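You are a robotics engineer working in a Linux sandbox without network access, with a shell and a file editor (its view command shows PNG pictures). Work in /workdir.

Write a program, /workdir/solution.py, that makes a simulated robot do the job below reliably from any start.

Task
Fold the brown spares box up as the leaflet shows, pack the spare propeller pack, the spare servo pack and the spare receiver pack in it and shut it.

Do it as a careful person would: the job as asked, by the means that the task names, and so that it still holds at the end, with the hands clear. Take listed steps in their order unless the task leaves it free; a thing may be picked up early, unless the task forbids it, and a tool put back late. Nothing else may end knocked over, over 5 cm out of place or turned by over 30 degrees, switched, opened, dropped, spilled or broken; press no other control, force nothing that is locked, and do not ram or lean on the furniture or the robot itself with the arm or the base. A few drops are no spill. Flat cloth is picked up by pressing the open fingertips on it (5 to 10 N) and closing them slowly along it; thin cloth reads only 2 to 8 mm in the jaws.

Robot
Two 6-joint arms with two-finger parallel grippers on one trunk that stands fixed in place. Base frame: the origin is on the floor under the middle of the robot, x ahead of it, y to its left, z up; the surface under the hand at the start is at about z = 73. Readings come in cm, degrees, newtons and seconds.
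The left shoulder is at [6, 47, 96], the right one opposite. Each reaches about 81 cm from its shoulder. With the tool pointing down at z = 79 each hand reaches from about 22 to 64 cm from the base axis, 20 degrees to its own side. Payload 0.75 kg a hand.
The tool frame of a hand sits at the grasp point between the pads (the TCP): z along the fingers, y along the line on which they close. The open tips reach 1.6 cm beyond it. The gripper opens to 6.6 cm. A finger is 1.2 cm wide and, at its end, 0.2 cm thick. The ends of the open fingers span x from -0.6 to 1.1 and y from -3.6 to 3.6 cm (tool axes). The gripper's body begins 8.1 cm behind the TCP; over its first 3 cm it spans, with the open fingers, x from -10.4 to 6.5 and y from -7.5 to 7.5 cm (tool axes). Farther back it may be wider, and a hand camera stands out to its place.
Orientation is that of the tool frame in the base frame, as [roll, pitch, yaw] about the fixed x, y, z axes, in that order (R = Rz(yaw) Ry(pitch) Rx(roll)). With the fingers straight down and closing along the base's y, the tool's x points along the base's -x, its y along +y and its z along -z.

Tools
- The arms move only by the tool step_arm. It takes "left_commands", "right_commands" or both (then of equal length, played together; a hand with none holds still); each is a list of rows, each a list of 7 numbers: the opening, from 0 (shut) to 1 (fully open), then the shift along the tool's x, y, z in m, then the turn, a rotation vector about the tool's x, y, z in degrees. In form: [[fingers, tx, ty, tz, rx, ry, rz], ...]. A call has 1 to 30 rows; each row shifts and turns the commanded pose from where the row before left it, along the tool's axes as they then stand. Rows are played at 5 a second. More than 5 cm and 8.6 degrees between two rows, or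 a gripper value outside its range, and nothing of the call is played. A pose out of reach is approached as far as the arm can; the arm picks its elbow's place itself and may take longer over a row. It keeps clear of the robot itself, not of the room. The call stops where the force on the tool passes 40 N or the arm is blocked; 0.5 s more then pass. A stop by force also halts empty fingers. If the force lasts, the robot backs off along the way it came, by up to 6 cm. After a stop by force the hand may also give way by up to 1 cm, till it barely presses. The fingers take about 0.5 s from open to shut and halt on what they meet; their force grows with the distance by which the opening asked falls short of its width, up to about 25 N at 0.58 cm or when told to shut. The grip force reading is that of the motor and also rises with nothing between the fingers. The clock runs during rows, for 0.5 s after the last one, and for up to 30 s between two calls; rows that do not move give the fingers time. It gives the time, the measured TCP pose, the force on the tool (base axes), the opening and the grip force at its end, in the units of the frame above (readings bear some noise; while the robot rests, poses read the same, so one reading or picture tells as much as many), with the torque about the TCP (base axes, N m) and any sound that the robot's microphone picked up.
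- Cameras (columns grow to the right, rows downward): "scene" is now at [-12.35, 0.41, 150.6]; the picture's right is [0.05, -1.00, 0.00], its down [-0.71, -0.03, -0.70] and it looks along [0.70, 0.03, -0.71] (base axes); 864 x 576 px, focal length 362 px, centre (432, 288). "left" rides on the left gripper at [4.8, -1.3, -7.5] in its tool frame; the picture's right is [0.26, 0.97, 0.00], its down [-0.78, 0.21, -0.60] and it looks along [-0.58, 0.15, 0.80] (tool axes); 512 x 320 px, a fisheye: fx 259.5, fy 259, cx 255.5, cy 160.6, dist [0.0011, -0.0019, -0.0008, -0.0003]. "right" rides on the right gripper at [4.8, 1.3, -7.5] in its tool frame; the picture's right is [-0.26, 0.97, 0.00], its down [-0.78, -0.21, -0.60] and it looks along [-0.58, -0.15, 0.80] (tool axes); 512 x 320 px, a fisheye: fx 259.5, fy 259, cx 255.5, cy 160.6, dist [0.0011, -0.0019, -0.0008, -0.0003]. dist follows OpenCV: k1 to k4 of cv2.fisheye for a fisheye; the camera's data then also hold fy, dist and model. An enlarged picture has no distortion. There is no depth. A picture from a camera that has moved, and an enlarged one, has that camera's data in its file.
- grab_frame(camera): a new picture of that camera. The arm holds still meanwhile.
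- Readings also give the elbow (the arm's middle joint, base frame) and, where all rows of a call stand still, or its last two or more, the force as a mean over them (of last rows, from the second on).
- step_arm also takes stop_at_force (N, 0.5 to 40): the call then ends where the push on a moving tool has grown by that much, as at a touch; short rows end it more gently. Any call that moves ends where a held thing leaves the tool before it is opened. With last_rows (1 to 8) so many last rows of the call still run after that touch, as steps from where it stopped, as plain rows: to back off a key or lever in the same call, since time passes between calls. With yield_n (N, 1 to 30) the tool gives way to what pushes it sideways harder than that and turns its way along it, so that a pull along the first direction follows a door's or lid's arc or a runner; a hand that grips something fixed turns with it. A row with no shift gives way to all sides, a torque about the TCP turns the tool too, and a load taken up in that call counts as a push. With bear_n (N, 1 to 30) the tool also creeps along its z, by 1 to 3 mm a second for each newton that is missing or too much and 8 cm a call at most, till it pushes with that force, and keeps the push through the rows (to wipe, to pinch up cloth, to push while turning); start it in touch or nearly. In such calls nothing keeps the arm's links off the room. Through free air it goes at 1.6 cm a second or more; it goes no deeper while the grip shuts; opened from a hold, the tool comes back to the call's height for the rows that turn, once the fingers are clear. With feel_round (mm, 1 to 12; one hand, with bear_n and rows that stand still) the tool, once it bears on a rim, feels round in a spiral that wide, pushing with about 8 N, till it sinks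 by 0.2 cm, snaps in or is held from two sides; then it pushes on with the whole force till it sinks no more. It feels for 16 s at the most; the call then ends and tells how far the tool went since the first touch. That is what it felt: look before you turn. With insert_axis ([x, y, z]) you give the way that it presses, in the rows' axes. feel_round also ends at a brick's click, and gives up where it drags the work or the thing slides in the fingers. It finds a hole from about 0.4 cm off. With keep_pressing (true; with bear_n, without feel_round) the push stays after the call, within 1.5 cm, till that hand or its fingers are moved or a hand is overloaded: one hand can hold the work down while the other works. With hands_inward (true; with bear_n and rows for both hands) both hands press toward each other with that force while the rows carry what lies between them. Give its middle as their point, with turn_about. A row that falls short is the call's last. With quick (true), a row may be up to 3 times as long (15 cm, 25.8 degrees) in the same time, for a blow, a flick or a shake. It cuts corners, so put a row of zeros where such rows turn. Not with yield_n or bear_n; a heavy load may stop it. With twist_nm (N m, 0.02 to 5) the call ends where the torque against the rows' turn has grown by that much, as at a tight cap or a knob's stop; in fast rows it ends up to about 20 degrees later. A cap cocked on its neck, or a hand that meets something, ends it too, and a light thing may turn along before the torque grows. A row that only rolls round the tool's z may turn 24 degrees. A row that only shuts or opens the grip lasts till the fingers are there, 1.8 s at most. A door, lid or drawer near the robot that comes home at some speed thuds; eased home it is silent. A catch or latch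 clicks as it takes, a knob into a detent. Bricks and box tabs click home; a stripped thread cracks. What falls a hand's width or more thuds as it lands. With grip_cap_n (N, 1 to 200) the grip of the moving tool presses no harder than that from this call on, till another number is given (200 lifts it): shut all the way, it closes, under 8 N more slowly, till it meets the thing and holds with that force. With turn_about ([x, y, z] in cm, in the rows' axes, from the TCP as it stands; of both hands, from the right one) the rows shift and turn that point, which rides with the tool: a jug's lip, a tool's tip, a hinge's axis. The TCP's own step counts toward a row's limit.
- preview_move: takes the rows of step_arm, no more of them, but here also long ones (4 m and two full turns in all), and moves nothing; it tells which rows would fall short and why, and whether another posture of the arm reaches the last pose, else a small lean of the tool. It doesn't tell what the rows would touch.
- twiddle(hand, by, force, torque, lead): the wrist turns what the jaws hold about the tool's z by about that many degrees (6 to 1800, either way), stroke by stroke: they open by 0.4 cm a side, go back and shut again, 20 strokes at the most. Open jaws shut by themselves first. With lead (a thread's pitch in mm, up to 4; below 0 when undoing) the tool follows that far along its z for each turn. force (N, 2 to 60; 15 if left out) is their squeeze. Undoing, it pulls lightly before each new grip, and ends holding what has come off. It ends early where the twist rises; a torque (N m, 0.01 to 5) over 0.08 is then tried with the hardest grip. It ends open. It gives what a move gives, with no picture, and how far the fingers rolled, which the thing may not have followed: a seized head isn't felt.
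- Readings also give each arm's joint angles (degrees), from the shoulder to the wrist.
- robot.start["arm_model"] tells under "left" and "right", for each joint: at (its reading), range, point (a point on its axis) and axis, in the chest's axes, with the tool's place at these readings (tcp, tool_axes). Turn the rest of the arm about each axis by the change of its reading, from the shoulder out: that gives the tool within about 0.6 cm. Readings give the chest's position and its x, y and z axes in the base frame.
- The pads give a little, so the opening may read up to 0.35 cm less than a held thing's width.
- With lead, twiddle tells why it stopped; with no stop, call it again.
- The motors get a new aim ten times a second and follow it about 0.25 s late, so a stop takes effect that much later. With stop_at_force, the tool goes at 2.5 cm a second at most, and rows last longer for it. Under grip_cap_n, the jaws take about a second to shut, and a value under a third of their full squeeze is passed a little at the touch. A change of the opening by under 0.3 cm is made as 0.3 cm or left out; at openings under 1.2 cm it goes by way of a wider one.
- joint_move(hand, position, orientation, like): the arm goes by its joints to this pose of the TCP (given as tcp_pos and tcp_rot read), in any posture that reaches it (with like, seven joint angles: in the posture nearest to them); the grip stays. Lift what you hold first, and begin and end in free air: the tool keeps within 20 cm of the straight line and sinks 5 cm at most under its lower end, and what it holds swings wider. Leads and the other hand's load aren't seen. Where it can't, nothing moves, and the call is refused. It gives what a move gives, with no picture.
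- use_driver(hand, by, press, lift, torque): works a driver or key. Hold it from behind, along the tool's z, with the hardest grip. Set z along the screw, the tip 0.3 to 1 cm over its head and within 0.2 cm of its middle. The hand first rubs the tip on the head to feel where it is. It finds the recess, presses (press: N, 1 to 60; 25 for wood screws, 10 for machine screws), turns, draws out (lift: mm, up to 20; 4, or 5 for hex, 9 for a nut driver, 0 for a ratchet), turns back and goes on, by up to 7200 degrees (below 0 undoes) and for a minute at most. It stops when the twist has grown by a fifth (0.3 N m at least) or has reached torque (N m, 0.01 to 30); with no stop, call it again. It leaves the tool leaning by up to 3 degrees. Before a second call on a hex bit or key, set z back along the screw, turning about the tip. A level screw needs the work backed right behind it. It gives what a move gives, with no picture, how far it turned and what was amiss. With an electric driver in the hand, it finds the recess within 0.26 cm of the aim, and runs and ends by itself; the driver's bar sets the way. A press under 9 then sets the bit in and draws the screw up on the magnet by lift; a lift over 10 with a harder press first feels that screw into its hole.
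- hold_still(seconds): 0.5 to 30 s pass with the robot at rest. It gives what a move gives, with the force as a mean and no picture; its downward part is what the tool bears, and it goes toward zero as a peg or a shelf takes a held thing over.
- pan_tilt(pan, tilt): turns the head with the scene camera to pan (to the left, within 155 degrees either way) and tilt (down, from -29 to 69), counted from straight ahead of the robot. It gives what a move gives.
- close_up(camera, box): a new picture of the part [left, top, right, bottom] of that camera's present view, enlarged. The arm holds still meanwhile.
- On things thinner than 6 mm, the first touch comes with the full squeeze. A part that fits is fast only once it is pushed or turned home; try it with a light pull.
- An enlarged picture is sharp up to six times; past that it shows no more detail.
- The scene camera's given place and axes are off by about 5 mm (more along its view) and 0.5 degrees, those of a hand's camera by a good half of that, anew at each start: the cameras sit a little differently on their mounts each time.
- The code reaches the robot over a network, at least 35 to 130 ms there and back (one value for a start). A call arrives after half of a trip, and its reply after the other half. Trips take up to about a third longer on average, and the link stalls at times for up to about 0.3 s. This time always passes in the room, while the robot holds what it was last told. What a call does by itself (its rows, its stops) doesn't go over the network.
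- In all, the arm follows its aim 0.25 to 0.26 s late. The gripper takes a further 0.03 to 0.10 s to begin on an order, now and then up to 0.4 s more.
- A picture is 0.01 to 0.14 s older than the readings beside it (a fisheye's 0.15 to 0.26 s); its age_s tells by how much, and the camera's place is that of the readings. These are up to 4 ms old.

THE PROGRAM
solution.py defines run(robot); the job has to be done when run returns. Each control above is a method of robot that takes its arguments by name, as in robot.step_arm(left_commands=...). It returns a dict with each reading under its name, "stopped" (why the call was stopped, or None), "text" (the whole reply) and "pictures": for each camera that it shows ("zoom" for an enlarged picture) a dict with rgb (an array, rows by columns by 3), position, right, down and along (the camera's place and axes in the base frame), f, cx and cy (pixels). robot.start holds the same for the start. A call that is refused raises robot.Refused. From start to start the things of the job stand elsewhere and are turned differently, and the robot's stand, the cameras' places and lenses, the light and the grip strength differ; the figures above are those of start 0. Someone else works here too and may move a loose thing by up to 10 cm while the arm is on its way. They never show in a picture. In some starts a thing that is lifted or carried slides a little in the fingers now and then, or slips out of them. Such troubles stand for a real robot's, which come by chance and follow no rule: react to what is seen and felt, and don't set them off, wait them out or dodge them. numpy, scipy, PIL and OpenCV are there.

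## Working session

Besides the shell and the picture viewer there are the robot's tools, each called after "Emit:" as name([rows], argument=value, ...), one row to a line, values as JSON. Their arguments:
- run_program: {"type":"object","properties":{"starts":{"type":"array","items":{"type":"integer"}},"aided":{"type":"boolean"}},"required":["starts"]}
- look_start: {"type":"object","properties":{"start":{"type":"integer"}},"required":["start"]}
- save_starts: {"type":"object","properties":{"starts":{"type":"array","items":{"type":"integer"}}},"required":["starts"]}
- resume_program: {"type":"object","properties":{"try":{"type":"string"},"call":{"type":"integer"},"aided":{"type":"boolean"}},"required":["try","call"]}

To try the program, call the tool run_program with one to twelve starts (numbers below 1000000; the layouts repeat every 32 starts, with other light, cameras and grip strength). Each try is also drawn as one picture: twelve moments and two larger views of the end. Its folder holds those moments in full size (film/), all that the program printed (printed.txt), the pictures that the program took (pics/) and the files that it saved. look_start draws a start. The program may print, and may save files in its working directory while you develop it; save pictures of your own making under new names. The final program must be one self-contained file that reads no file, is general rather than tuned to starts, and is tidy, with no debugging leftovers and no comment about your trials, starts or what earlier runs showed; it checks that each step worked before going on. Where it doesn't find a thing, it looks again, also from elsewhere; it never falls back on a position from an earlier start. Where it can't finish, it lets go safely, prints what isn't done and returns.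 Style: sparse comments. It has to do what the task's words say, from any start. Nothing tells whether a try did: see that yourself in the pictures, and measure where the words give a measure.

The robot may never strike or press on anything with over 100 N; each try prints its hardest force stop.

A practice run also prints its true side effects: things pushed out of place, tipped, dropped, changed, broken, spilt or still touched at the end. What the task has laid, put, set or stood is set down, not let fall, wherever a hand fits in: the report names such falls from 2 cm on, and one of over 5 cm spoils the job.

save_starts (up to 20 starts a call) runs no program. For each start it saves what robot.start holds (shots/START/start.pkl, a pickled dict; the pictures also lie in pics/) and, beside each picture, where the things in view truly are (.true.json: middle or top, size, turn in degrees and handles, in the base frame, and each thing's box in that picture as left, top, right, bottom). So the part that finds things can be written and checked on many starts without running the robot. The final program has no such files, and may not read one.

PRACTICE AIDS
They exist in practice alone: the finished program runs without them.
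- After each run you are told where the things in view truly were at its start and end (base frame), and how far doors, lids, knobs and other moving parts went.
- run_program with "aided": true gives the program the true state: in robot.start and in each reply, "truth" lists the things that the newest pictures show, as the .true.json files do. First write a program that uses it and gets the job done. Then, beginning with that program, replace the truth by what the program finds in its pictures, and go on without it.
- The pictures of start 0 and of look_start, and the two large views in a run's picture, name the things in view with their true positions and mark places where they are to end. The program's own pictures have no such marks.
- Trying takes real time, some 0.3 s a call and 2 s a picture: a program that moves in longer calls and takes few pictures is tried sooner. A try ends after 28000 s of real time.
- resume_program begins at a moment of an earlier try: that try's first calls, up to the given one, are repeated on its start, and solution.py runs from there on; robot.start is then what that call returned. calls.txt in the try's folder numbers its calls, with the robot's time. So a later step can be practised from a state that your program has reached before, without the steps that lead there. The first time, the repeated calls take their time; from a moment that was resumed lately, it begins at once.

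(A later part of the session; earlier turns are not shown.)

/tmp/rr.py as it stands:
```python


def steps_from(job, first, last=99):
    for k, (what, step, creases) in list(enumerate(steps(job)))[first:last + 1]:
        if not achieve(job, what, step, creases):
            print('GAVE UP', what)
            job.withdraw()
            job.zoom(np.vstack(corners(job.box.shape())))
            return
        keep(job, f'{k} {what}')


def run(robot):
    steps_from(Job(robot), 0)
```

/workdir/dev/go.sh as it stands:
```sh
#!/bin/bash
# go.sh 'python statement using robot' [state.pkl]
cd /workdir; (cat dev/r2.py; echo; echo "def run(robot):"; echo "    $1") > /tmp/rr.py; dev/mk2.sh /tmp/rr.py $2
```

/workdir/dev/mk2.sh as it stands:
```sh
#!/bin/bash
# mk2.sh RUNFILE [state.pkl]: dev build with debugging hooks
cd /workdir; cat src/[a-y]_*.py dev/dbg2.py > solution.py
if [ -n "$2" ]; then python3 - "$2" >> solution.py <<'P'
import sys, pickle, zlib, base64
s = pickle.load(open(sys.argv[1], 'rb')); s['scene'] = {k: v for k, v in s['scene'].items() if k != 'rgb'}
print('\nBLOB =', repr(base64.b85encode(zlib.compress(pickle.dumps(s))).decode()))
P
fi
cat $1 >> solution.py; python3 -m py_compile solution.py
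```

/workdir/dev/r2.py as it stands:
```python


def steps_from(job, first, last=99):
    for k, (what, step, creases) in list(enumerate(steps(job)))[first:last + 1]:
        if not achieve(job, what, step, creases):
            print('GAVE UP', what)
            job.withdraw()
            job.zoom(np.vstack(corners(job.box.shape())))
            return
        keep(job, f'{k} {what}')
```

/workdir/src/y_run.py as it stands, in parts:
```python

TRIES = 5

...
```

```bash
cd /workdir && cat src/g_back.py
```

```text
def hold_tray(job, x=0):
    """Takes the doubled front wall in hand A, at x along it."""
    rig, A = job.rig, job.rig.A
    if job.holding == x and .6 < A.gap < 1.3:
        return
    P, ex, ey = job.box.frame()

    def at(z, **more):
        return dict(tip=P(x, -8.8, z), R=tool(-UP - ex * x * .05, -ey), **more)
    release_tray(job)
    P, ex, ey = job.approach((A, at(11)))
    rig.move([dict(grip=.5), at(6), at(1.9, speed=6), dict(grip=0, rows=2), dict(force=-3 * UP, rows=3)])
    if not .6 < A.gap < 1.3:
        raise Stuck('the front wall is not in the jaws')
    job.holding = x


def release_tray(job):
    A = job.rig.A
    if job.holding is not None:
        job.holding = None
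        job.rig.move([dict(force=NONE), dict(grip=.4), dict(rows=4), dict(tip=A.tip + 9 * UP)])
        job.look()


def carry(job, goal, x=0):
    rig, box, A = job.rig, job.box, job.rig.A
    for _ in range(4):
        if apart(box.pose, goal) < 1.2:
            return hold_tray(job, x)
        hold_tray(job)
        G = rz(np.radians(goal[2] - box.pose[2]))
        tip = np.array([*goal[:2], TABLE]) + G @ (A.tip - box.frame()[0](0, 0))
        rig.move([dict(tip=A.tip + .7 * UP, force=NONE), dict(tip=tip + .7 * UP, R=G @ A.R, speed=5), dict(tip=tip), dict(force=-3 * UP), dict(rows=1)])
        box.pose = goal
        job.look()
    raise Stuck('the tray does not follow the hand')


def latch_front(job):
    """Presses on the front wall's top till both tabs have clicked into their slots."""
    rig, A = job.rig, job.rig.A

    def at(x, z, **more):
        return dict(tip=P(x, -8.7, z), R=tool(-UP, ex), **more)
    for x in (0, 3, -3):
        if rig.clicks >= 2:
            return
        P, ex, _ = job.box.frame()
        P, ex, _ = job.approach((A, at(x, 12)))
        rig.move([at(x, 6.5, grip=0), at(x, 5.2, speed=3), dict(force=-5 * UP), dict(rows=1)])
        for force in (12, 17, 21, 24, 27):
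            if rig.clicks < 2 and A.at[2] > TABLE + 4.2:
                rig.move([dict(force=-force * UP), dict(rows=3)])
                note(job, 'latch', force, A.felt, A.at - P(0, 0)) if rig.clicks or force == 27 else None
        rig.move([dict(force=NONE), at(x, 11, grip=.5)])
    if rig.clicks < 2:
        raise Stuck('the tabs do not click')


def fold_inner_wall(job):
    box = job.box
    if box.angles['front'] < 80:
        drag(job, FAR_SIDE, 3)
        roll_front(job)
    latch_front(job)
    held = {'front': 90, 'top': 80, 'inner': 99, **{(name, s): 90 for name in ('side', 'front ear') for s in (1, -1)}}
    box.angles.update(held)
    box.locked = set(held)


def fold_back_ear(job, s):
    carry(job, BACK_PLACE, -5.5 if s > 0 else 3)
    fold_ear(job, job.rig.B, 'back ear', s)
    job.rest(job.rig.B)


def lid_axes(box, angle):
    S = spin(box.frame()[1], angle)
    return S @ box.frame()[2], S[:, 2]


def lid_slope(box):
    """The slope of the line from the back wall's foot to the end of the lid."""
    return box.angles['back'] + box.angles['lid'] * .79


def fold_back_wall(job):
    """Tips the tray to get a finger under the lid's end, and swings the lid up under tension."""
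    rig, box = job.rig, job.box
    A, B = rig.hands
    if box.angles['back'] > 25:
        return
    carry(job, LID_PLACE)
    P, ex, ey = box.frame()

    def under(y, z, gap=OPEN, **more):
        return dict(tip=P(0, y, z), R=tool(-ey * tan(35) - UP, -ey), finger=-1, grip=gap / OPEN, **more)

    def lifted(b, gap):
        sn, cs = sincos(b)
        return under(9.15 + 23.1 * cs, 23.1 * sn, gap, speed=8)

    def held(b, back=0, gap=0, **more):
        d, n = lid_axes(box, min(b, 55 + b / 3))
        return dict(tip=P(0, 9.15, .15) + lid_axes(box, b)[0] * (23.3 + back), R=tool(-d, n), grip=gap / OPEN, **more)
    P, ex, ey = job.approach((B, under(36.2, 9)))
    rig.move([], [under(36.2, 1, speed=6), dict(rows=1)])
    flat, S = dict(tip=A.tip, R=A.R), spin(ex, 16)
    rig.move([dict(force=NONE), dict(tip=P(0, -9.3) + S @ (A.tip - P(0, -9.3)), R=S @ A.R), dict(rows=1)])
    rig.move([], [under(32.4, 1, speed=5)])
    rig.move([dict(rows=2), dict(flat, rows=6), dict(force=-5 * UP)], [lifted(b, OPEN) for b in (10, 20)])
    rig.move([], [lifted(b, gap) for b, gap in ((30, 5), (40, 3), (50, 1.5))] + [held(55), dict(rows=3)])
    note(job, 'lid', B.gap, B.felt, peek=B)
    if B.gap < .08:
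        raise Stuck('the lid is not in the jaws')
    rig.move([], [held(b, force=2 * lid_axes(box, b)[0]) for b in (65, 75, 85, 93, 102)] + [dict(rows=1)])
    note(job, 'up', B.gap, B.felt, peek=B)
    rig.move([], [dict(rows=15)] + [held(b, force=NONE) for b in (90, 78, 65, 52, 44)] + [held(42, 0, 4), dict(rows=2), held(42, 7, 4)])
    box.angles.update(back=32, lid=2)
    job.look(scans=[span('back', 0, 60)])
    if box.angles['back'] < 25:
        raise Stuck('the back wall stays down')


def fold_wing(job, s, top=156):
    """Lifts the lid by the wing, and turns the wing back onto it."""
    rig, box, B = job.rig, job.box, job.rig.B
    if box.angles['wing', s] > 80:
        return
    start = box.angles['wing', s] * (box.angles['wing', s] > 35)
    carry(job, WING_PLACE if s > 0 else LID_PLACE + [0, 5 * (start > 0), 0])
    P, ex, ey = box.frame()
    rest = lid_slope(box)

    def pose(b, a, back=0, **more):
        d = lid_axes(box, b + (b - rest) / 4)[0]
        hinge = P(8.25 * s, 9.15, .15) + 4.7 * lid_axes(box, b)[0] + np.interp(b, [48, 63], [12, 13.8]) * d
        tilt = np.interp(a, [50, 150], [8, 42]) if b > 55 else -4
        S, (d2, n2) = spin(-s * d, a), lid_axes(box, 70)
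        if a and b < 55:
            hinge, tilt, (d2, n2) = hinge + 1.8 * d, 35, lid_axes(box, b)
        R = S @ tool(-d2 - s * ex * tan(tilt), -s * n2)
        return dict(tip=hinge + S @ (s * ex * 2.8) + back * (-R[:, 2] if a and b < 55 else d2), R=R, **more)
    P, ex, ey = job.approach((B, pose(rest, start, 10)))
    way = [pose(b, 0, speed=6) for b in (rest, 48, 56)] + [pose(63, 0, speed=6, grip=.4)] if start == 0 else [pose(rest, start, speed=6)]
    rig.move([dict(force=-7 * UP)], [dict(grip=1)] + way + [dict(grip=0, rows=2), dict(rows=2)])
    note(job, 'wing', B.gap, B.felt)
    if B.gap < .08:
        raise Stuck('the wing is not in the jaws')
    rig.move([], [pose(63, a) for a in np.linspace(start, top, 13)[1:]] + [dict(rows=1)])
    note(job, 'turned', B.gap, B.felt, peek=B)
    rig.call('hold_still', seconds=3)
    rig.move([], [pose(63, a) for a in np.linspace(top, top - 55, 5)[1:]] + [dict(grip=.4), dict(rows=2), pose(63, top - 55, 11)])
    job.rest(B)
    box.angles.update({('wing', s): 88, 'flap': -25})
    job.look(scans=[span('back', 20, 50), span('flap', -45, 9), span(('wing', s), 0, 120)])
    if box.angles['wing', s] < 80:
        raise Stuck('the wing springs back')


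def fold_flap(job, top=102):
    rig, box, B = job.rig, job.box, job.rig.B
    if box.angles['flap'] > 42:
        return
    carry(job, LID_PLACE)
    P, ex, ey = box.frame()
    slope, start = lid_slope(box), max(0, box.angles['flap'])

    def pose(a, back=0, gap=0, **more):
        d, n = lid_axes(box, slope + a)
        return dict(tip=P(0, 9.15, .15) + lid_axes(box, slope)[0] * 22 + d * (1.1 + back), R=tool(-d, n), grip=gap / OPEN, **more)
    P, ex, ey = job.approach((B, pose(start, 8)))
    rig.move([dict(force=-7 * UP)], [pose(start, 8, OPEN), pose(start, 0, OPEN, speed=6), pose(start, rows=4), dict(rows=2)])
    if B.gap < .08:
        raise Stuck('the flap is not in the jaws')
    rig.move([], [pose(a, force=2 * lid_axes(box, slope)[0]) for a in np.linspace(start, top, 8)[1:]] + [dict(rows=1)])
    note(job, 'flap', B.gap, B.felt, peek=B)
    rig.move([], [dict(rows=5)] + [pose(a, force=NONE) for a in (85, 70, 55)] + [pose(50, 0, 4), dict(rows=2), pose(50, 8, 4)])
    box.angles['flap'] = 52
    job.look(B, scans=[span('back', 20, 50), span('flap', -45, 90)])
    if box.angles['flap'] < 42:
        raise Stuck('the flap springs back')
```

```bash
cd /workdir && cat src/h_pack.py
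```

```text
SEATS = {1: {'servo': (3.3, -3, 90), 'receiver': (-3.3, -3, 90), 'propeller': (0, 4.6, 0)},
         -1: {'servo': (-3.3, 3.8, 90), 'receiver': (3.3, 3.8, 90), 'propeller': (0, -3.6, 0)}}
LID_SCANS = [[dict(back=back, lid=whole - back) for whole in np.arange(28, 114, 1.5) for back in np.interp(whole, (33, 92), (33, 50)) + np.array([-5, 0, 5])] +
             [dict(back=88., lid=lid) for lid in np.arange(70, 96, 1.5)], span('flap', 0, 54) + span('flap', 72, 90)]


def distance_to(mask):
    return cv2.distanceTransform((mask == 0).astype(np.uint8), cv2.DIST_L2, 5) * CELL


def footprint(things, margin):
    mask = np.zeros(GRID.shape[:2], np.uint8)
    for X in things:
        fill(mask, cv2.convexHull(X[:, :2].astype(np.float32))[:, 0], GRID[0, 0])
    return distance_to(mask) <= margin


def cells(X):
    k = np.clip(np.round((X[..., :2] - GRID[0, 0]) / CELL).astype(int), 0, np.array(GRID.shape[:2]) - 1)
    return k[..., 0], k[..., 1]


def hand_for(job, pack):
    return min(job.rig.hands, key=lambda h: np.linalg.norm(pack.pose[:2] - h.chain.s[:2]))


def find_pack(job, pack):
    """Looks with the head, then with the arms out of the way, then with each hand over its half of the table."""
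    rig = job.rig
    if pack.find(job.overview()):
        return
    job.rest()
    if pack.find(job.overview()):
        return
    for h in rig.hands:
        for x, y in ((33, 36), (36, 24), (42, 14)):
            rig.jump(h, **within_reach(h, np.array([x, y * h.side, TABLE + 26]), tool(-UP, [0, 1, 0])))
            if pack.find(job.view_from(h)) or pack.find(job.overview()):
                return
        job.rest(h)
    raise Stuck(f'the {pack.name} pack is not to be seen')


def room(job, h, tip, R):
    """How far the open hand stays from the card, the leaflet and the robot, and within the table."""
    X = tip + BODY @ R.T
    rim = points(job.box.shape(), RIM_PANEL, RIM[:, 0])
    foot = GRID[job.table.leaflet]
    leaflet = np.linalg.norm((X[:, :2] - (X[:, 2:] - TABLE) * [.2, 0])[:, None] - foot[::7], axis=2).min(initial=9)
    return min(np.linalg.norm(X[:, None] - rim[::3], axis=2).min(), leaflet, X[:, 0].min() - 14.3, 3 - np.linalg.norm(job.inboard(tip, R) - tip) / 2)


def grasps(h, tip, yaw):
    """The two upright tool turns that close across a pack lying at this yaw, if the wrist allows them."""
    turns = [within_reach(h, tip, tool(-UP, s * rz(np.radians(yaw))[:, 1]), REACH + 1.5)['R'] for s in (1, -1)]
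    return sorted((R for R in turns if abs(h.joints(tip, R)[5]) < 2.95), key=lambda R: abs(h.joints(tip, R)[5]))


def way_up(job, h, spot, R, height=9):
    """Waypoints from just over a pack up to that height, stepping in from the table's edge first."""
    return [dict(within_reach(h, tip, R), speed=7) for tip in (spot + 2.9 * UP, job.inboard(spot + 2.9 * UP, R), job.inboard(spot + height * UP, R))]


def pull_closer(job, h, pack):
    rig, (c, _) = job.rig, pack.axes()
    way = (h.chain.s - c) * [1, 1, 0]
    goal = c + unit(way * [1, .5, 0]) * (np.linalg.norm(way) - 51)
    R = within_reach(h, c + 2 * UP, tool(-UP, np.cross(way, UP)))['R']
    job.travel(h, c + 2 * UP + R @ [pack.size[0] / 3, 0, -10], R)
    if pack.find(job.view_from(h)) and np.linalg.norm(pack.axes()[0] - c) > 2:
        return
    c, top = pack.axes()[0], pack.size[2] * UP
    rig.go(h, [dict(grip=0), dict(tip=c + top + 1.5 * UP, R=R), dict(tip=c + top, speed=3), dict(force=-4 * UP), dict(rows=1),
               dict(tip=goal + top, speed=4), dict(force=NONE), dict(tip=goal + 14 * UP)])


def pick(job, pack):
    """Takes the pack in the nearer hand, and returns that hand."""
    rig = job.rig
    find_pack(job, pack)
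    for _ in range(6):
        h, (c, _) = hand_for(job, pack), pack.axes()
        if np.linalg.norm((c - h.chain.s)[:2]) > 56.5:
            pull_closer(job, h, pack)
            find_pack(job, pack)
            continue
        R = max(grasps(h, c + UP, pack.pose[2]), key=lambda R: room(job, h, c + UP, R))
        job.travel(h, c + 11 * UP + R[:, 0] * pack.size[0] / 3, R)
        rig.go(h, [dict(grip=1, rows=2), dict(rows=1)])
        before = pack.pose
        if not pack.find(job.view_from(h)):
            find_pack(job, pack)
        c, axes = pack.axes()
        if np.linalg.norm(before[:2] - c[:2]) > 2.5 or abs(axes[:, 1] @ R[:, 1]) < .9 or np.linalg.norm((h.tip - c)[:2]) > 11:
            continue
        R = tool(-UP, axes[:, 1] * np.sign(axes[:, 1] @ R[:, 1]))
        if in_tray(job, pack):
            rig.go(h, [dict(grip=loose(pack))])
            c = c + CARD * UP
        rig.go(h, way_up(job, h, c, R)[::-1] + [dict(tip=c + .6 * UP, R=R, speed=5), dict(grip=0, rows=3), dict(rows=2)])
        note(job, 'grip', pack.name, h.gap, h.felt)
        if holds(h, pack):
            job.laden = h
            return h
        rig.go(h, [dict(grip=1), dict(rows=3)] + way_up(job, h, c, R))
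        find_pack(job, pack)
    raise Stuck(f'the {pack.name} pack does not come into the jaws')


def loose(pack):
    return (pack.size[1] + 1.2) / OPEN


def holds(h, pack):
    return abs(h.gap - pack.size[1] + .1) < .5


def set_down(job, h, pack, spot, yaw, height):
    """Carries the pack at that height to the spot, and opens once it bears on something."""
    rig, R0 = job.rig, h.R
    R = min(grasps(h, spot + UP, yaw), key=lambda R: abs(h.joints(spot + UP, R)[5] - h.q[5]) / 20 - room(job, h, spot + 2 * UP, R))
    turn = h.joints(spot + UP, R)[5] - h.q[5] - (h.joints(spot + UP, R)[0] - h.q[0])
    path, down = way_up(job, h, h.tip - .6 * UP, R0, height), way_up(job, h, spot, R, height)[::-1]
    start, end = path[-1]['tip'], down[0]['tip']
    for share in np.linspace(0, 1, 13)[1:]:
        S = R0 @ rz(turn * share)
        path.append(within_reach(h, job.inboard(start + (end - start) * share, S), S))
    rig.go(h, path)
    if holds(h, pack):
        rig.go(h, down + [dict(tip=spot + .6 * UP, R=R, force=-2 * UP, speed=3), dict(rows=1)])
    note(job, 'set', h.gap, h.felt, h.at - h.tip)
    job.laden = None
    if not holds(h, pack):
        raise Stuck(f'the {pack.name} pack has slipped')
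    rig.go(h, [dict(grip=loose(pack), rows=2), dict(rows=3), dict(force=NONE)] + way_up(job, h, spot, R, max(11, height)))


def work_area(job, margin):
    """What the blank and the fingers will sweep."""
    near, start = side_place(job, 1), job.box.pose
    path = [a + (b - a) * share for a, b in ((start, near), (near, FAR_SIDE)) for share in np.linspace(0, 1, 9)] + [BACK_PLACE]
    area = footprint([X for pose in path for X in corners(shape_of(pose, {}))], margin)
    for pose, x, y in ((near, (13, 16), (-7, -2)), (FAR_SIDE, (-16, -13), (-7, -2)), (FAR_SIDE, (-2, 2), (-23, -19)), (BACK_PLACE, (-2, 2), (34, 38.5))):
        area |= footprint([block(x, y, [0]) @ rz(np.radians(pose[2])).T + [*pose[:2], 0]], margin)
    return area


def in_the_way(job, pack, margin=1.4):
    return (work_area(job, margin) & footprint([pack.corners()], 0)).any()


def parking_place(job, pack):
    """The nearest free place within reach, with wide margins if the table allows them."""
    h = hand_for(job, pack)
    spots = GRID[::2, ::2].reshape(-1, 2)
    spots = spots[(np.linalg.norm(spots - h.chain.s[:2], axis=1) < 55.5) & (spots[:, 0] > max(27, job.table.near + 2))]
    others = [other.corners() for other in job.packs if other is not pack]
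    for margin in (1.8, 1, .4):
        taken = work_area(job, margin) | footprint(others, 1.5 + margin) | (distance_to(job.table.leaflet) < 4 + 2 * margin)
        clear, options = distance_to(taken | (distance_to(job.table.top) > 1.8 - margin)), []
        for yaw in (pack.pose[2], 0, 45, 90, 135):
            rim = (block(np.linspace(-.5, .5, 9), (-.5, 0, .5), [0]) * pack.size) @ rz(np.radians(yaw)).T
            gap = clear[cells(spots[:, None] + rim[:, :2])].min(1)
            cost = np.linalg.norm(spots - pack.pose[:2], axis=1) - 12 * np.minimum(gap, 2) + 100 * (gap == 0)
            options.append((cost.min(), *spots[cost.argmin()], yaw))
        cost, *pose = min(options)
        if cost < 60:
            return np.array(pose)
    raise Stuck(f'there is no room for the {pack.name} pack')


def park(job, pack):
    x, y, yaw = parking_place(job, pack)
    h = pick(job, pack)
    set_down(job, h, pack, np.array([x, y, TABLE]), yaw, 4)
    job.rest(h)
    find_pack(job, pack)


def make_room(job):
    for pack in job.packs:
        find_pack(job, pack)
    job.map_table()
    job.long_end = -hand_for(job, job.packs[-1]).side
    for pack in job.packs:
        if in_the_way(job, pack):
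            park(job, pack)


def in_tray(job, pack):
    P, ex, ey = job.box.frame()
    return bool((np.abs((pack.corners() - P(0, .2)) @ np.c_[ex, ey]) < 8.7).all())


def fetch_tray(job):
    if apart(job.box.pose, LID_PLACE) > 3:
        carry(job, LID_PLACE)
    release_tray(job)


def seat(job, pack):
    """The long pack lies at the end of the tray that is toward the hand that brings it."""
    x, y, yaw = SEATS[job.long_end][pack.name]
    return job.box.frame()[0](x, y, CARD), job.box.pose[2] + yaw


def seated(job, pack):
    find_pack(job, pack)
    spot, yaw = seat(job, pack)
    return np.linalg.norm(pack.pose[:2] - spot[:2]) < 1.3 and abs(sincos(pack.pose[2] - yaw)[0]) < .2


def stow(job, pack):
    fetch_tray(job)
    job.rest()
    if seated(job, pack):
        return
    h = pick(job, pack)
    job.look()
    P, _, ey = job.box.frame()
    over_lid = (h.tip - P(0, 0)) @ ey > 9
    set_down(job, h, pack, *seat(job, pack), np.vstack(corners(job.box.shape()))[:, 2].max() - TABLE + 3 if over_lid else 7.2)
    job.rest(h)
    job.look()
    if not seated(job, pack):
        raise Stuck(f'the {pack.name} pack does not lie in its place')


def opening(box):
    """The lid's slope, 0 when it is shut."""
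    return np.degrees(np.arcsin((corners(box.shape())[NAMES.index('flap')][0, 2] - TABLE - 4.85) / 17.3))


def from_back(box, y, z, lean, fy=0, fz=0, speed=6):
    P, _, ey = box.frame()
    return dict(tip=P(0, y, z), R=tool(-ey * tan(lean) - UP, -ey), grip=0, force=fy * ey + fz * UP, speed=speed)


def from_front(box, y, z, fy=0, fz=0, speed=3, lean=47, gap=3.6, finger=1):
    P, _, ey = box.frame()
    return dict(tip=P(0, y, z), R=tool(ey * tan(lean) - UP, -ey), grip=gap / OPEN, finger=finger, force=fy * ey + fz * UP, speed=speed)


def tip_lid(job):
    """Hand B tips the lid over till the wings are in, while A backs the tray."""
    rig, box = job.rig, job.box
    A, B = rig.hands
    front, back = functools.partial(from_front, box), functools.partial(from_back, box)

    def on_lid(slope, lean):
        sn, cs = sincos(slope)
        return back(9.05 - 5 * cs + .3 * sn, 4.85 + 5 * sn + .3 * cs, lean, -5 * sn, -6 * cs, 4)
    job.approach((A, front(-15, 11)), (B, back(38, 22, 78)))
    rig.move([front(-11.6, 3.3, speed=8, gap=0), front(-10, 3.3, gap=0)], [back(38, 22, 78), back(37, 9.2, 78, speed=10), back(25, 9.2, 78, speed=8)])
    rig.move([dict(rows=6), front(-9.7, 3.3, 2, gap=0)], [back(17.7, 11.2, 78), back(12.7, 11.2, 76), back(9.3, 10.2, 72, -3), dict(rows=1)])
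    rig.move([], [on_lid(slope, lean) for slope, lean in ((80, 65), (65, 52), (50, 40), (35, 25), (27, 18))] + [dict(rows=1)])
    rig.move([front(-12, 4, gap=0), front(-16, 8.5, speed=8), front(-15, 13.5, speed=8)])
    aim = 27
    box.angles.update(back=89, lid=69)
    for _ in range(4):
        job.look(A, scans=[span('lid', 45, 84)])
        note(job, 'opening', opening(box), B.felt)
        if abs(opening(box) - 21.5) < 2:
            return
        aim += np.clip(.8 * (21.5 - opening(box)), -6, 6)
        rig.move([], [on_lid(aim, 18), dict(rows=1)])
    raise Stuck('the lid does not come down')


def tuck_flap(job):
    """Hand A takes the lid over by the flap, and steers that in behind the front wall while B backs the tray."""
    rig, box = job.rig, job.box
    A, B = rig.hands
    front, back = functools.partial(from_front, box), functools.partial(from_back, box)
    P, _, ey = box.frame()
    spot = points(box.shape(), [NAMES.index('flap')], np.array([[0, 33.8, 0]]))[0] - P(0, 0)
    y, z = spot @ ey, spot[2]

    def keep_up(h):
        return h.force + np.clip(3 * (h.tip - h.at) @ ey, -2, 2) * ey
    rig.move([front(y - .5, z + 3, speed=6), front(y - .2, z + .4), front(y + .3, z - .1, 2, -1), dict(rows=1)])
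    note(job, 'A on', (y, z), (A.at - A.tip) * 10, A.felt, peek=A)
    rig.move([], [dict(force=NONE), dict(tip=B.tip + 1.5 * UP), back(10.8, 7, 30), back(10.7, 4, 40), back(9.3, 3.8, 40, -3, speed=3), dict(rows=1)])
    for y, z, gap in ((-8.3, z - .1, 3.6), (-7.7, z - .2, 3.6), (-7.5, 9, 3.6), (-7.6, 8.2, 3.5), (-7.7, 7.3, 3.3), (-7.8, 6.3, 2.9), (-7.9, 5.45, 2.5)):
        rig.move([dict(front(y, z, gap=gap), force=keep_up(A)), dict(rows=1)], [dict(force=keep_up(B)), dict(rows=1)])
        note(job, 'tuck', ((A.finger(1) - P(0, 0)) @ ey, A.finger(1)[2] - TABLE, A.force @ ey, -A.felt @ ey, (B.at - P(0, 0)) @ ey, B.force @ ey), peek=True)
    rig.move([front(-6.2, 7.2, 0, -1, lean=lean, gap=gap, finger=-1) for lean, gap in ((38, 2.7), (27, 3.2), (15, 4.5))], [back(9.35, 3.8, 40, -1)])
    box.angles.update(back=88, lid=84, flap=88)
    job.look(A, scans=[LID_SCANS[0][-18:], LID_SCANS[1]])
    if not tucked(box):
        raise Stuck('the flap is not inside')


def tucked(box):
    return opening(box) < 12 and box.angles['flap'] > 60


def lift_lid(job):
    """Hooks a flap that has stayed outside, and lets the lid spring open."""
    front = functools.partial(from_front, job.box, lean=60, gap=OPEN, speed=6)
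    job.approach((job.rig.A, front(-16, 9)))
    job.rig.move([front(-14, 2.4), front(-9.5, 2.4), front(-9.4, 7), front(-8, 12), front(-7, 15), front(-15, 16)])
    job.rest()
    job.look(scans=LID_SCANS)
    if opening(job.box) < 30:
        raise Stuck('the lid does not open again')


def shut_lid(job):
    rig, box = job.rig, job.box
    front, back = functools.partial(from_front, box, lean=15, gap=4.5, finger=-1), functools.partial(from_back, box)
    if tucked(box):
        job.approach((rig.A, front(-6.3, 14)), (rig.B, back(13, 11, 40)))
        rig.move([front(-6.3, 9, speed=6)], [back(10.7, 4, 40), back(9.4, 3.8, 40, -1, speed=3)])
    else:
        if opening(box) < 30 and box.angles['back'] > 70:
            lift_lid(job)
        for pack in job.packs:
            stow(job, pack)
        tip_lid(job)
        tuck_flap(job)
    rig.move([front(-6.3, 5.1, 0, -3), dict(rows=2), front(-6.3, 5.1, 0, -6), dict(rows=3)])
    note(job, 'down', rig.A.felt, rig.A.finger(-1)[2] - TABLE, peek=True)
    rig.move([dict(force=NONE), front(-6.5, 8), front(-11, 15, speed=10)], [dict(force=NONE), back(12, 4, 40), back(16, 12, 40)])
    box.angles.update(back=88, lid=92, flap=85)
    job.rest()
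    job.look(scans=LID_SCANS)
    if not tucked(box) or opening(box) > 4:
        raise Stuck('the lid does not stay down')
```

```bash
cd /workdir && cat dev/dbg2.py && dev/go.sh 'steps_from(Job(robot), 0)' && sed -i 's/^TRIES = 5/TRIES = 3/' solution.py
```

```text
import pickle
SHORT = {'right side': ('side', 1), 'left side': ('side', -1), 'right front ear': ('front ear', 1), 'left front ear': ('front ear', -1), 'front wall': 'front', 'wall top': 'top',
         'inner wall': 'inner', 'right back ear': ('back ear', 1), 'left back ear': ('back ear', -1), 'back wall': 'back', 'lid': 'lid', 'right lid wing': ('wing', 1),
         'left lid wing': ('wing', -1), 'lid flap': 'flap'}
ABBR = dict(zip(SHORT.values(), 'rs ls rfe lfe fw top iw rbe lbe bw lid rw lw flap'.split()))
TRUE, SEEN, SAID, DRY, CALLS, VIEWS = {}, {}, {}, False, [0], []
np.set_printoptions(suppress=True, precision=1, linewidth=200)
_call, _look, _view = Rig.call, Job.look, View.__init__


_print = print


def print(*a):
    with open('log.txt', 'a') as f:
        _print(*a, file=f)
    s = ' '.join(map(str, a))
    if not s.startswith((' ', '==')):
        _print(CALLS[0], s[:170])


def fmt(v):
    if isinstance(v, (tuple, list, np.ndarray)):
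        return '[' + ' '.join(f'{x:.1f}'.replace('.0', '').replace('-0 ', '0 ') if abs(x) < 5 or not isinstance(v, np.ndarray) else f'{x:.0f}' for x in v) + ']'
    return f'{v:.2f}' if isinstance(v, float) else str(v)


def call(self, control, **k):
    CALLS[0] += 1
    FLIP[0] = self.flip[1, 1]
    reply = _call(self, control, **k)
    TRUE.update({x['name']: x for x in reply.get('truth', [])})
    odd = [l for l in reply['text'].splitlines() if l.startswith(('heard', 'stopped')) or 'out of reach' in l]
    if odd or reply['stopped']:
        print(f'  >>{CALLS[0]}', (reply['stopped'] or '')[:110], *[l[:110] for l in odd if not l.startswith('stopped')])
    return reply


def true_angles(job):
    m = int(job.rig.flip[1, 1])
    return {(v if isinstance(v, str) else (v[0], v[1] * m)): TRUE['brown spares box ' + k]['now'] for k, v in SHORT.items() if 'brown spares box ' + k in TRUE}


def true_pose(job):
    b = TRUE['brown spares box']
    p = np.array([*b['centre'][:2], b['yaw']])
    return p if job.rig.flip[1, 1] > 0 else p * [1, -1, -1] + [0, 0, 180]


def note(job, label, *values, peek=None):
    s = ''
    if peek and TRUE and PEEK:
        job.rig.call('grab_frame', camera=peek.name) if peek is not True else job.zoom(np.vstack(corners(job.box.shape())))
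        now = true_angles(job)
        s = ' '.join(f'{ABBR[k]}={a:.0f}' for k, a in now.items() if abs(a - SEEN.get(k, 0)) > 2.5)
        SEEN.update(now)
    print(f' {CALLS[0]} {label}', *map(fmt, values), s)


def view(self, rig, picture, hand=None):
    _view(self, rig, picture, hand)
    self.saved = dict(picture=picture, hand=hand and hand.side, reply={k: v for k, v in rig.last.items() if k not in ('pictures', 'truth')}, call=CALLS[0])


def look(self, *hands, scans=()):
    box = self.box
    before = dict(pose=box.pose.copy(), angles=dict(box.angles))
    try:
        _look(self, *hands, scans=scans)
    finally:
        if not DRY:
            q = sum((np.abs(e.errors(box.shape())) < .17).sum() for e in box.found) / max(40, sum(len(e.seen) for e in box.found))
            true = true_angles(self) if TRUE else box.angles
            d = (box.pose - true_pose(self) + 180) % 360 - 180 if TRUE else NONE
            s = ' '.join(f'{ABBR[k]}={a:.0f}' + (f'({box.angles[k] - a:+.0f})' if abs(box.angles[k] - a) > 1.5 else '') for k, a in true.items()
                         if abs(a - SAID.get(k, (0, 0))[0]) > 2.5 or abs(box.angles[k] - a - SAID.get(k, (0, 0))[1]) > 3 or any(k in x[0] for x in scans))
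            SAID.update({k: (a, box.angles[k] - a) for k, a in true.items() if ' ' + ABBR[k] + '=' in ' ' + s})
            SEEN.update(true)
            if s or np.abs(d - SAID.get('d', 9)).max() > .45 or apart(box.pose, SAID.get('pose', NONE)) > 1 or q < .7:
                print(f' {CALLS[0]} look {box.pose[0]:.1f},{box.pose[1]:.1f},{box.pose[2]:.0f} e{fmt(d)} q{q:.2f}', s)
                SAID.update(d=d, pose=box.pose)
            with open('looks.pkl', 'ab') as f:
                pickle.dump(dict(call=CALLS[0], before=before, scans=scans, views=[e.view.saved for e in box.found], true=true, pose=box.pose, angles=dict(box.angles),
                                 true_pose=box.pose - d, fix=(self.rig.head, self.rig.A.fix, self.rig.B.fix), flip=self.rig.flip), f)


_find = Pack.find


def find(self, view):
    ok = _find(self, view)
    t = TRUE.get(f'spare {self.name} pack')
    if t:
        m = FLIP[0]
        true = np.array([t['centre'][0], t['centre'][1] * m, t['yaw'] * m])
        d = (self.pose - true + 90) % 180 - 90 if ok else NONE
        if not ok or np.abs(d / [1, 1, 6]).max() > .8 or np.linalg.norm(true[:2] - SAID.get(self.name, NONE[:2])) > .7 or t['tilt'] > 3:
            print(f' {CALLS[0]} find {self.name} {"hand" if view.hand else "head"} {ok} true {true[0]:.1f},{true[1]:.1f},{true[2]:.0f} z{t["centre"][2]:.1f} tilt{t["tilt"]} e{fmt(d)} m{self.misfit:.2f}')
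        SAID[self.name] = true[:2]
    return ok


Pack.find, FLIP = find, [1]


def keep(job, name):
    """State for a resumed run."""
    state = dict(fix=(job.rig.head, job.rig.A.fix, job.rig.B.fix), flip=job.rig.flip, pose=job.box.pose, angles=job.box.angles, table=job.table and vars(job.table),
                 packs=[p.pose for p in job.packs], scene={k: v for k, v in job.scene.items() if k != 'rgb'}, hands=[{k: getattr(h, k) for k in ('q', 'cmd', 'tip', 'R', 'lead', 'force', 'grip')} for h in job.rig.hands],
                 calls=CALLS[0], locked=job.box.locked, clicks=job.rig.clicks, extra={k: v for k, v in vars(job).items() if k not in ('rig', 'box', 'table', 'packs', 'scene')})
    pickle.dump(state, open(f'state_{CALLS[0]}.pkl', 'wb'))
    print(f'== {name} @{CALLS[0]}')


def resume(robot, blob):
    import base64, zlib
    state = pickle.loads(zlib.decompress(base64.b85decode(blob)))
    job = Job(robot)
    job.rig = rig = Rig(robot, robot.start, state['flip'][1, 1] < 0)
    rig.head, rig.A.fix, rig.B.fix = state['fix']
    rig.sync()
    for h, saved in zip(rig.hands, state['hands']):
        vars(h).update(saved)
    job.box.pose, job.box.angles, job.scene, CALLS[0] = state['pose'], state['angles'], state['scene'], state['calls']
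    job.scene['rgb'] = np.zeros((576, 864, 3), np.uint8)
    job.table = Table.__new__(Table)
    vars(job.table).update(state['table'])
    vars(job).update({'long_end': int(state['flip'][1, 1]), **state['extra']}, laden=None)
    job.box.locked, rig.clicks = state.get('locked', set()), state.get('clicks', 0)
    for p, pose in zip(job.packs, state['packs']):
        p.pose = pose
    return job


PEEK = True
Rig.call, Job.look, View.__init__ = call, look, view
```

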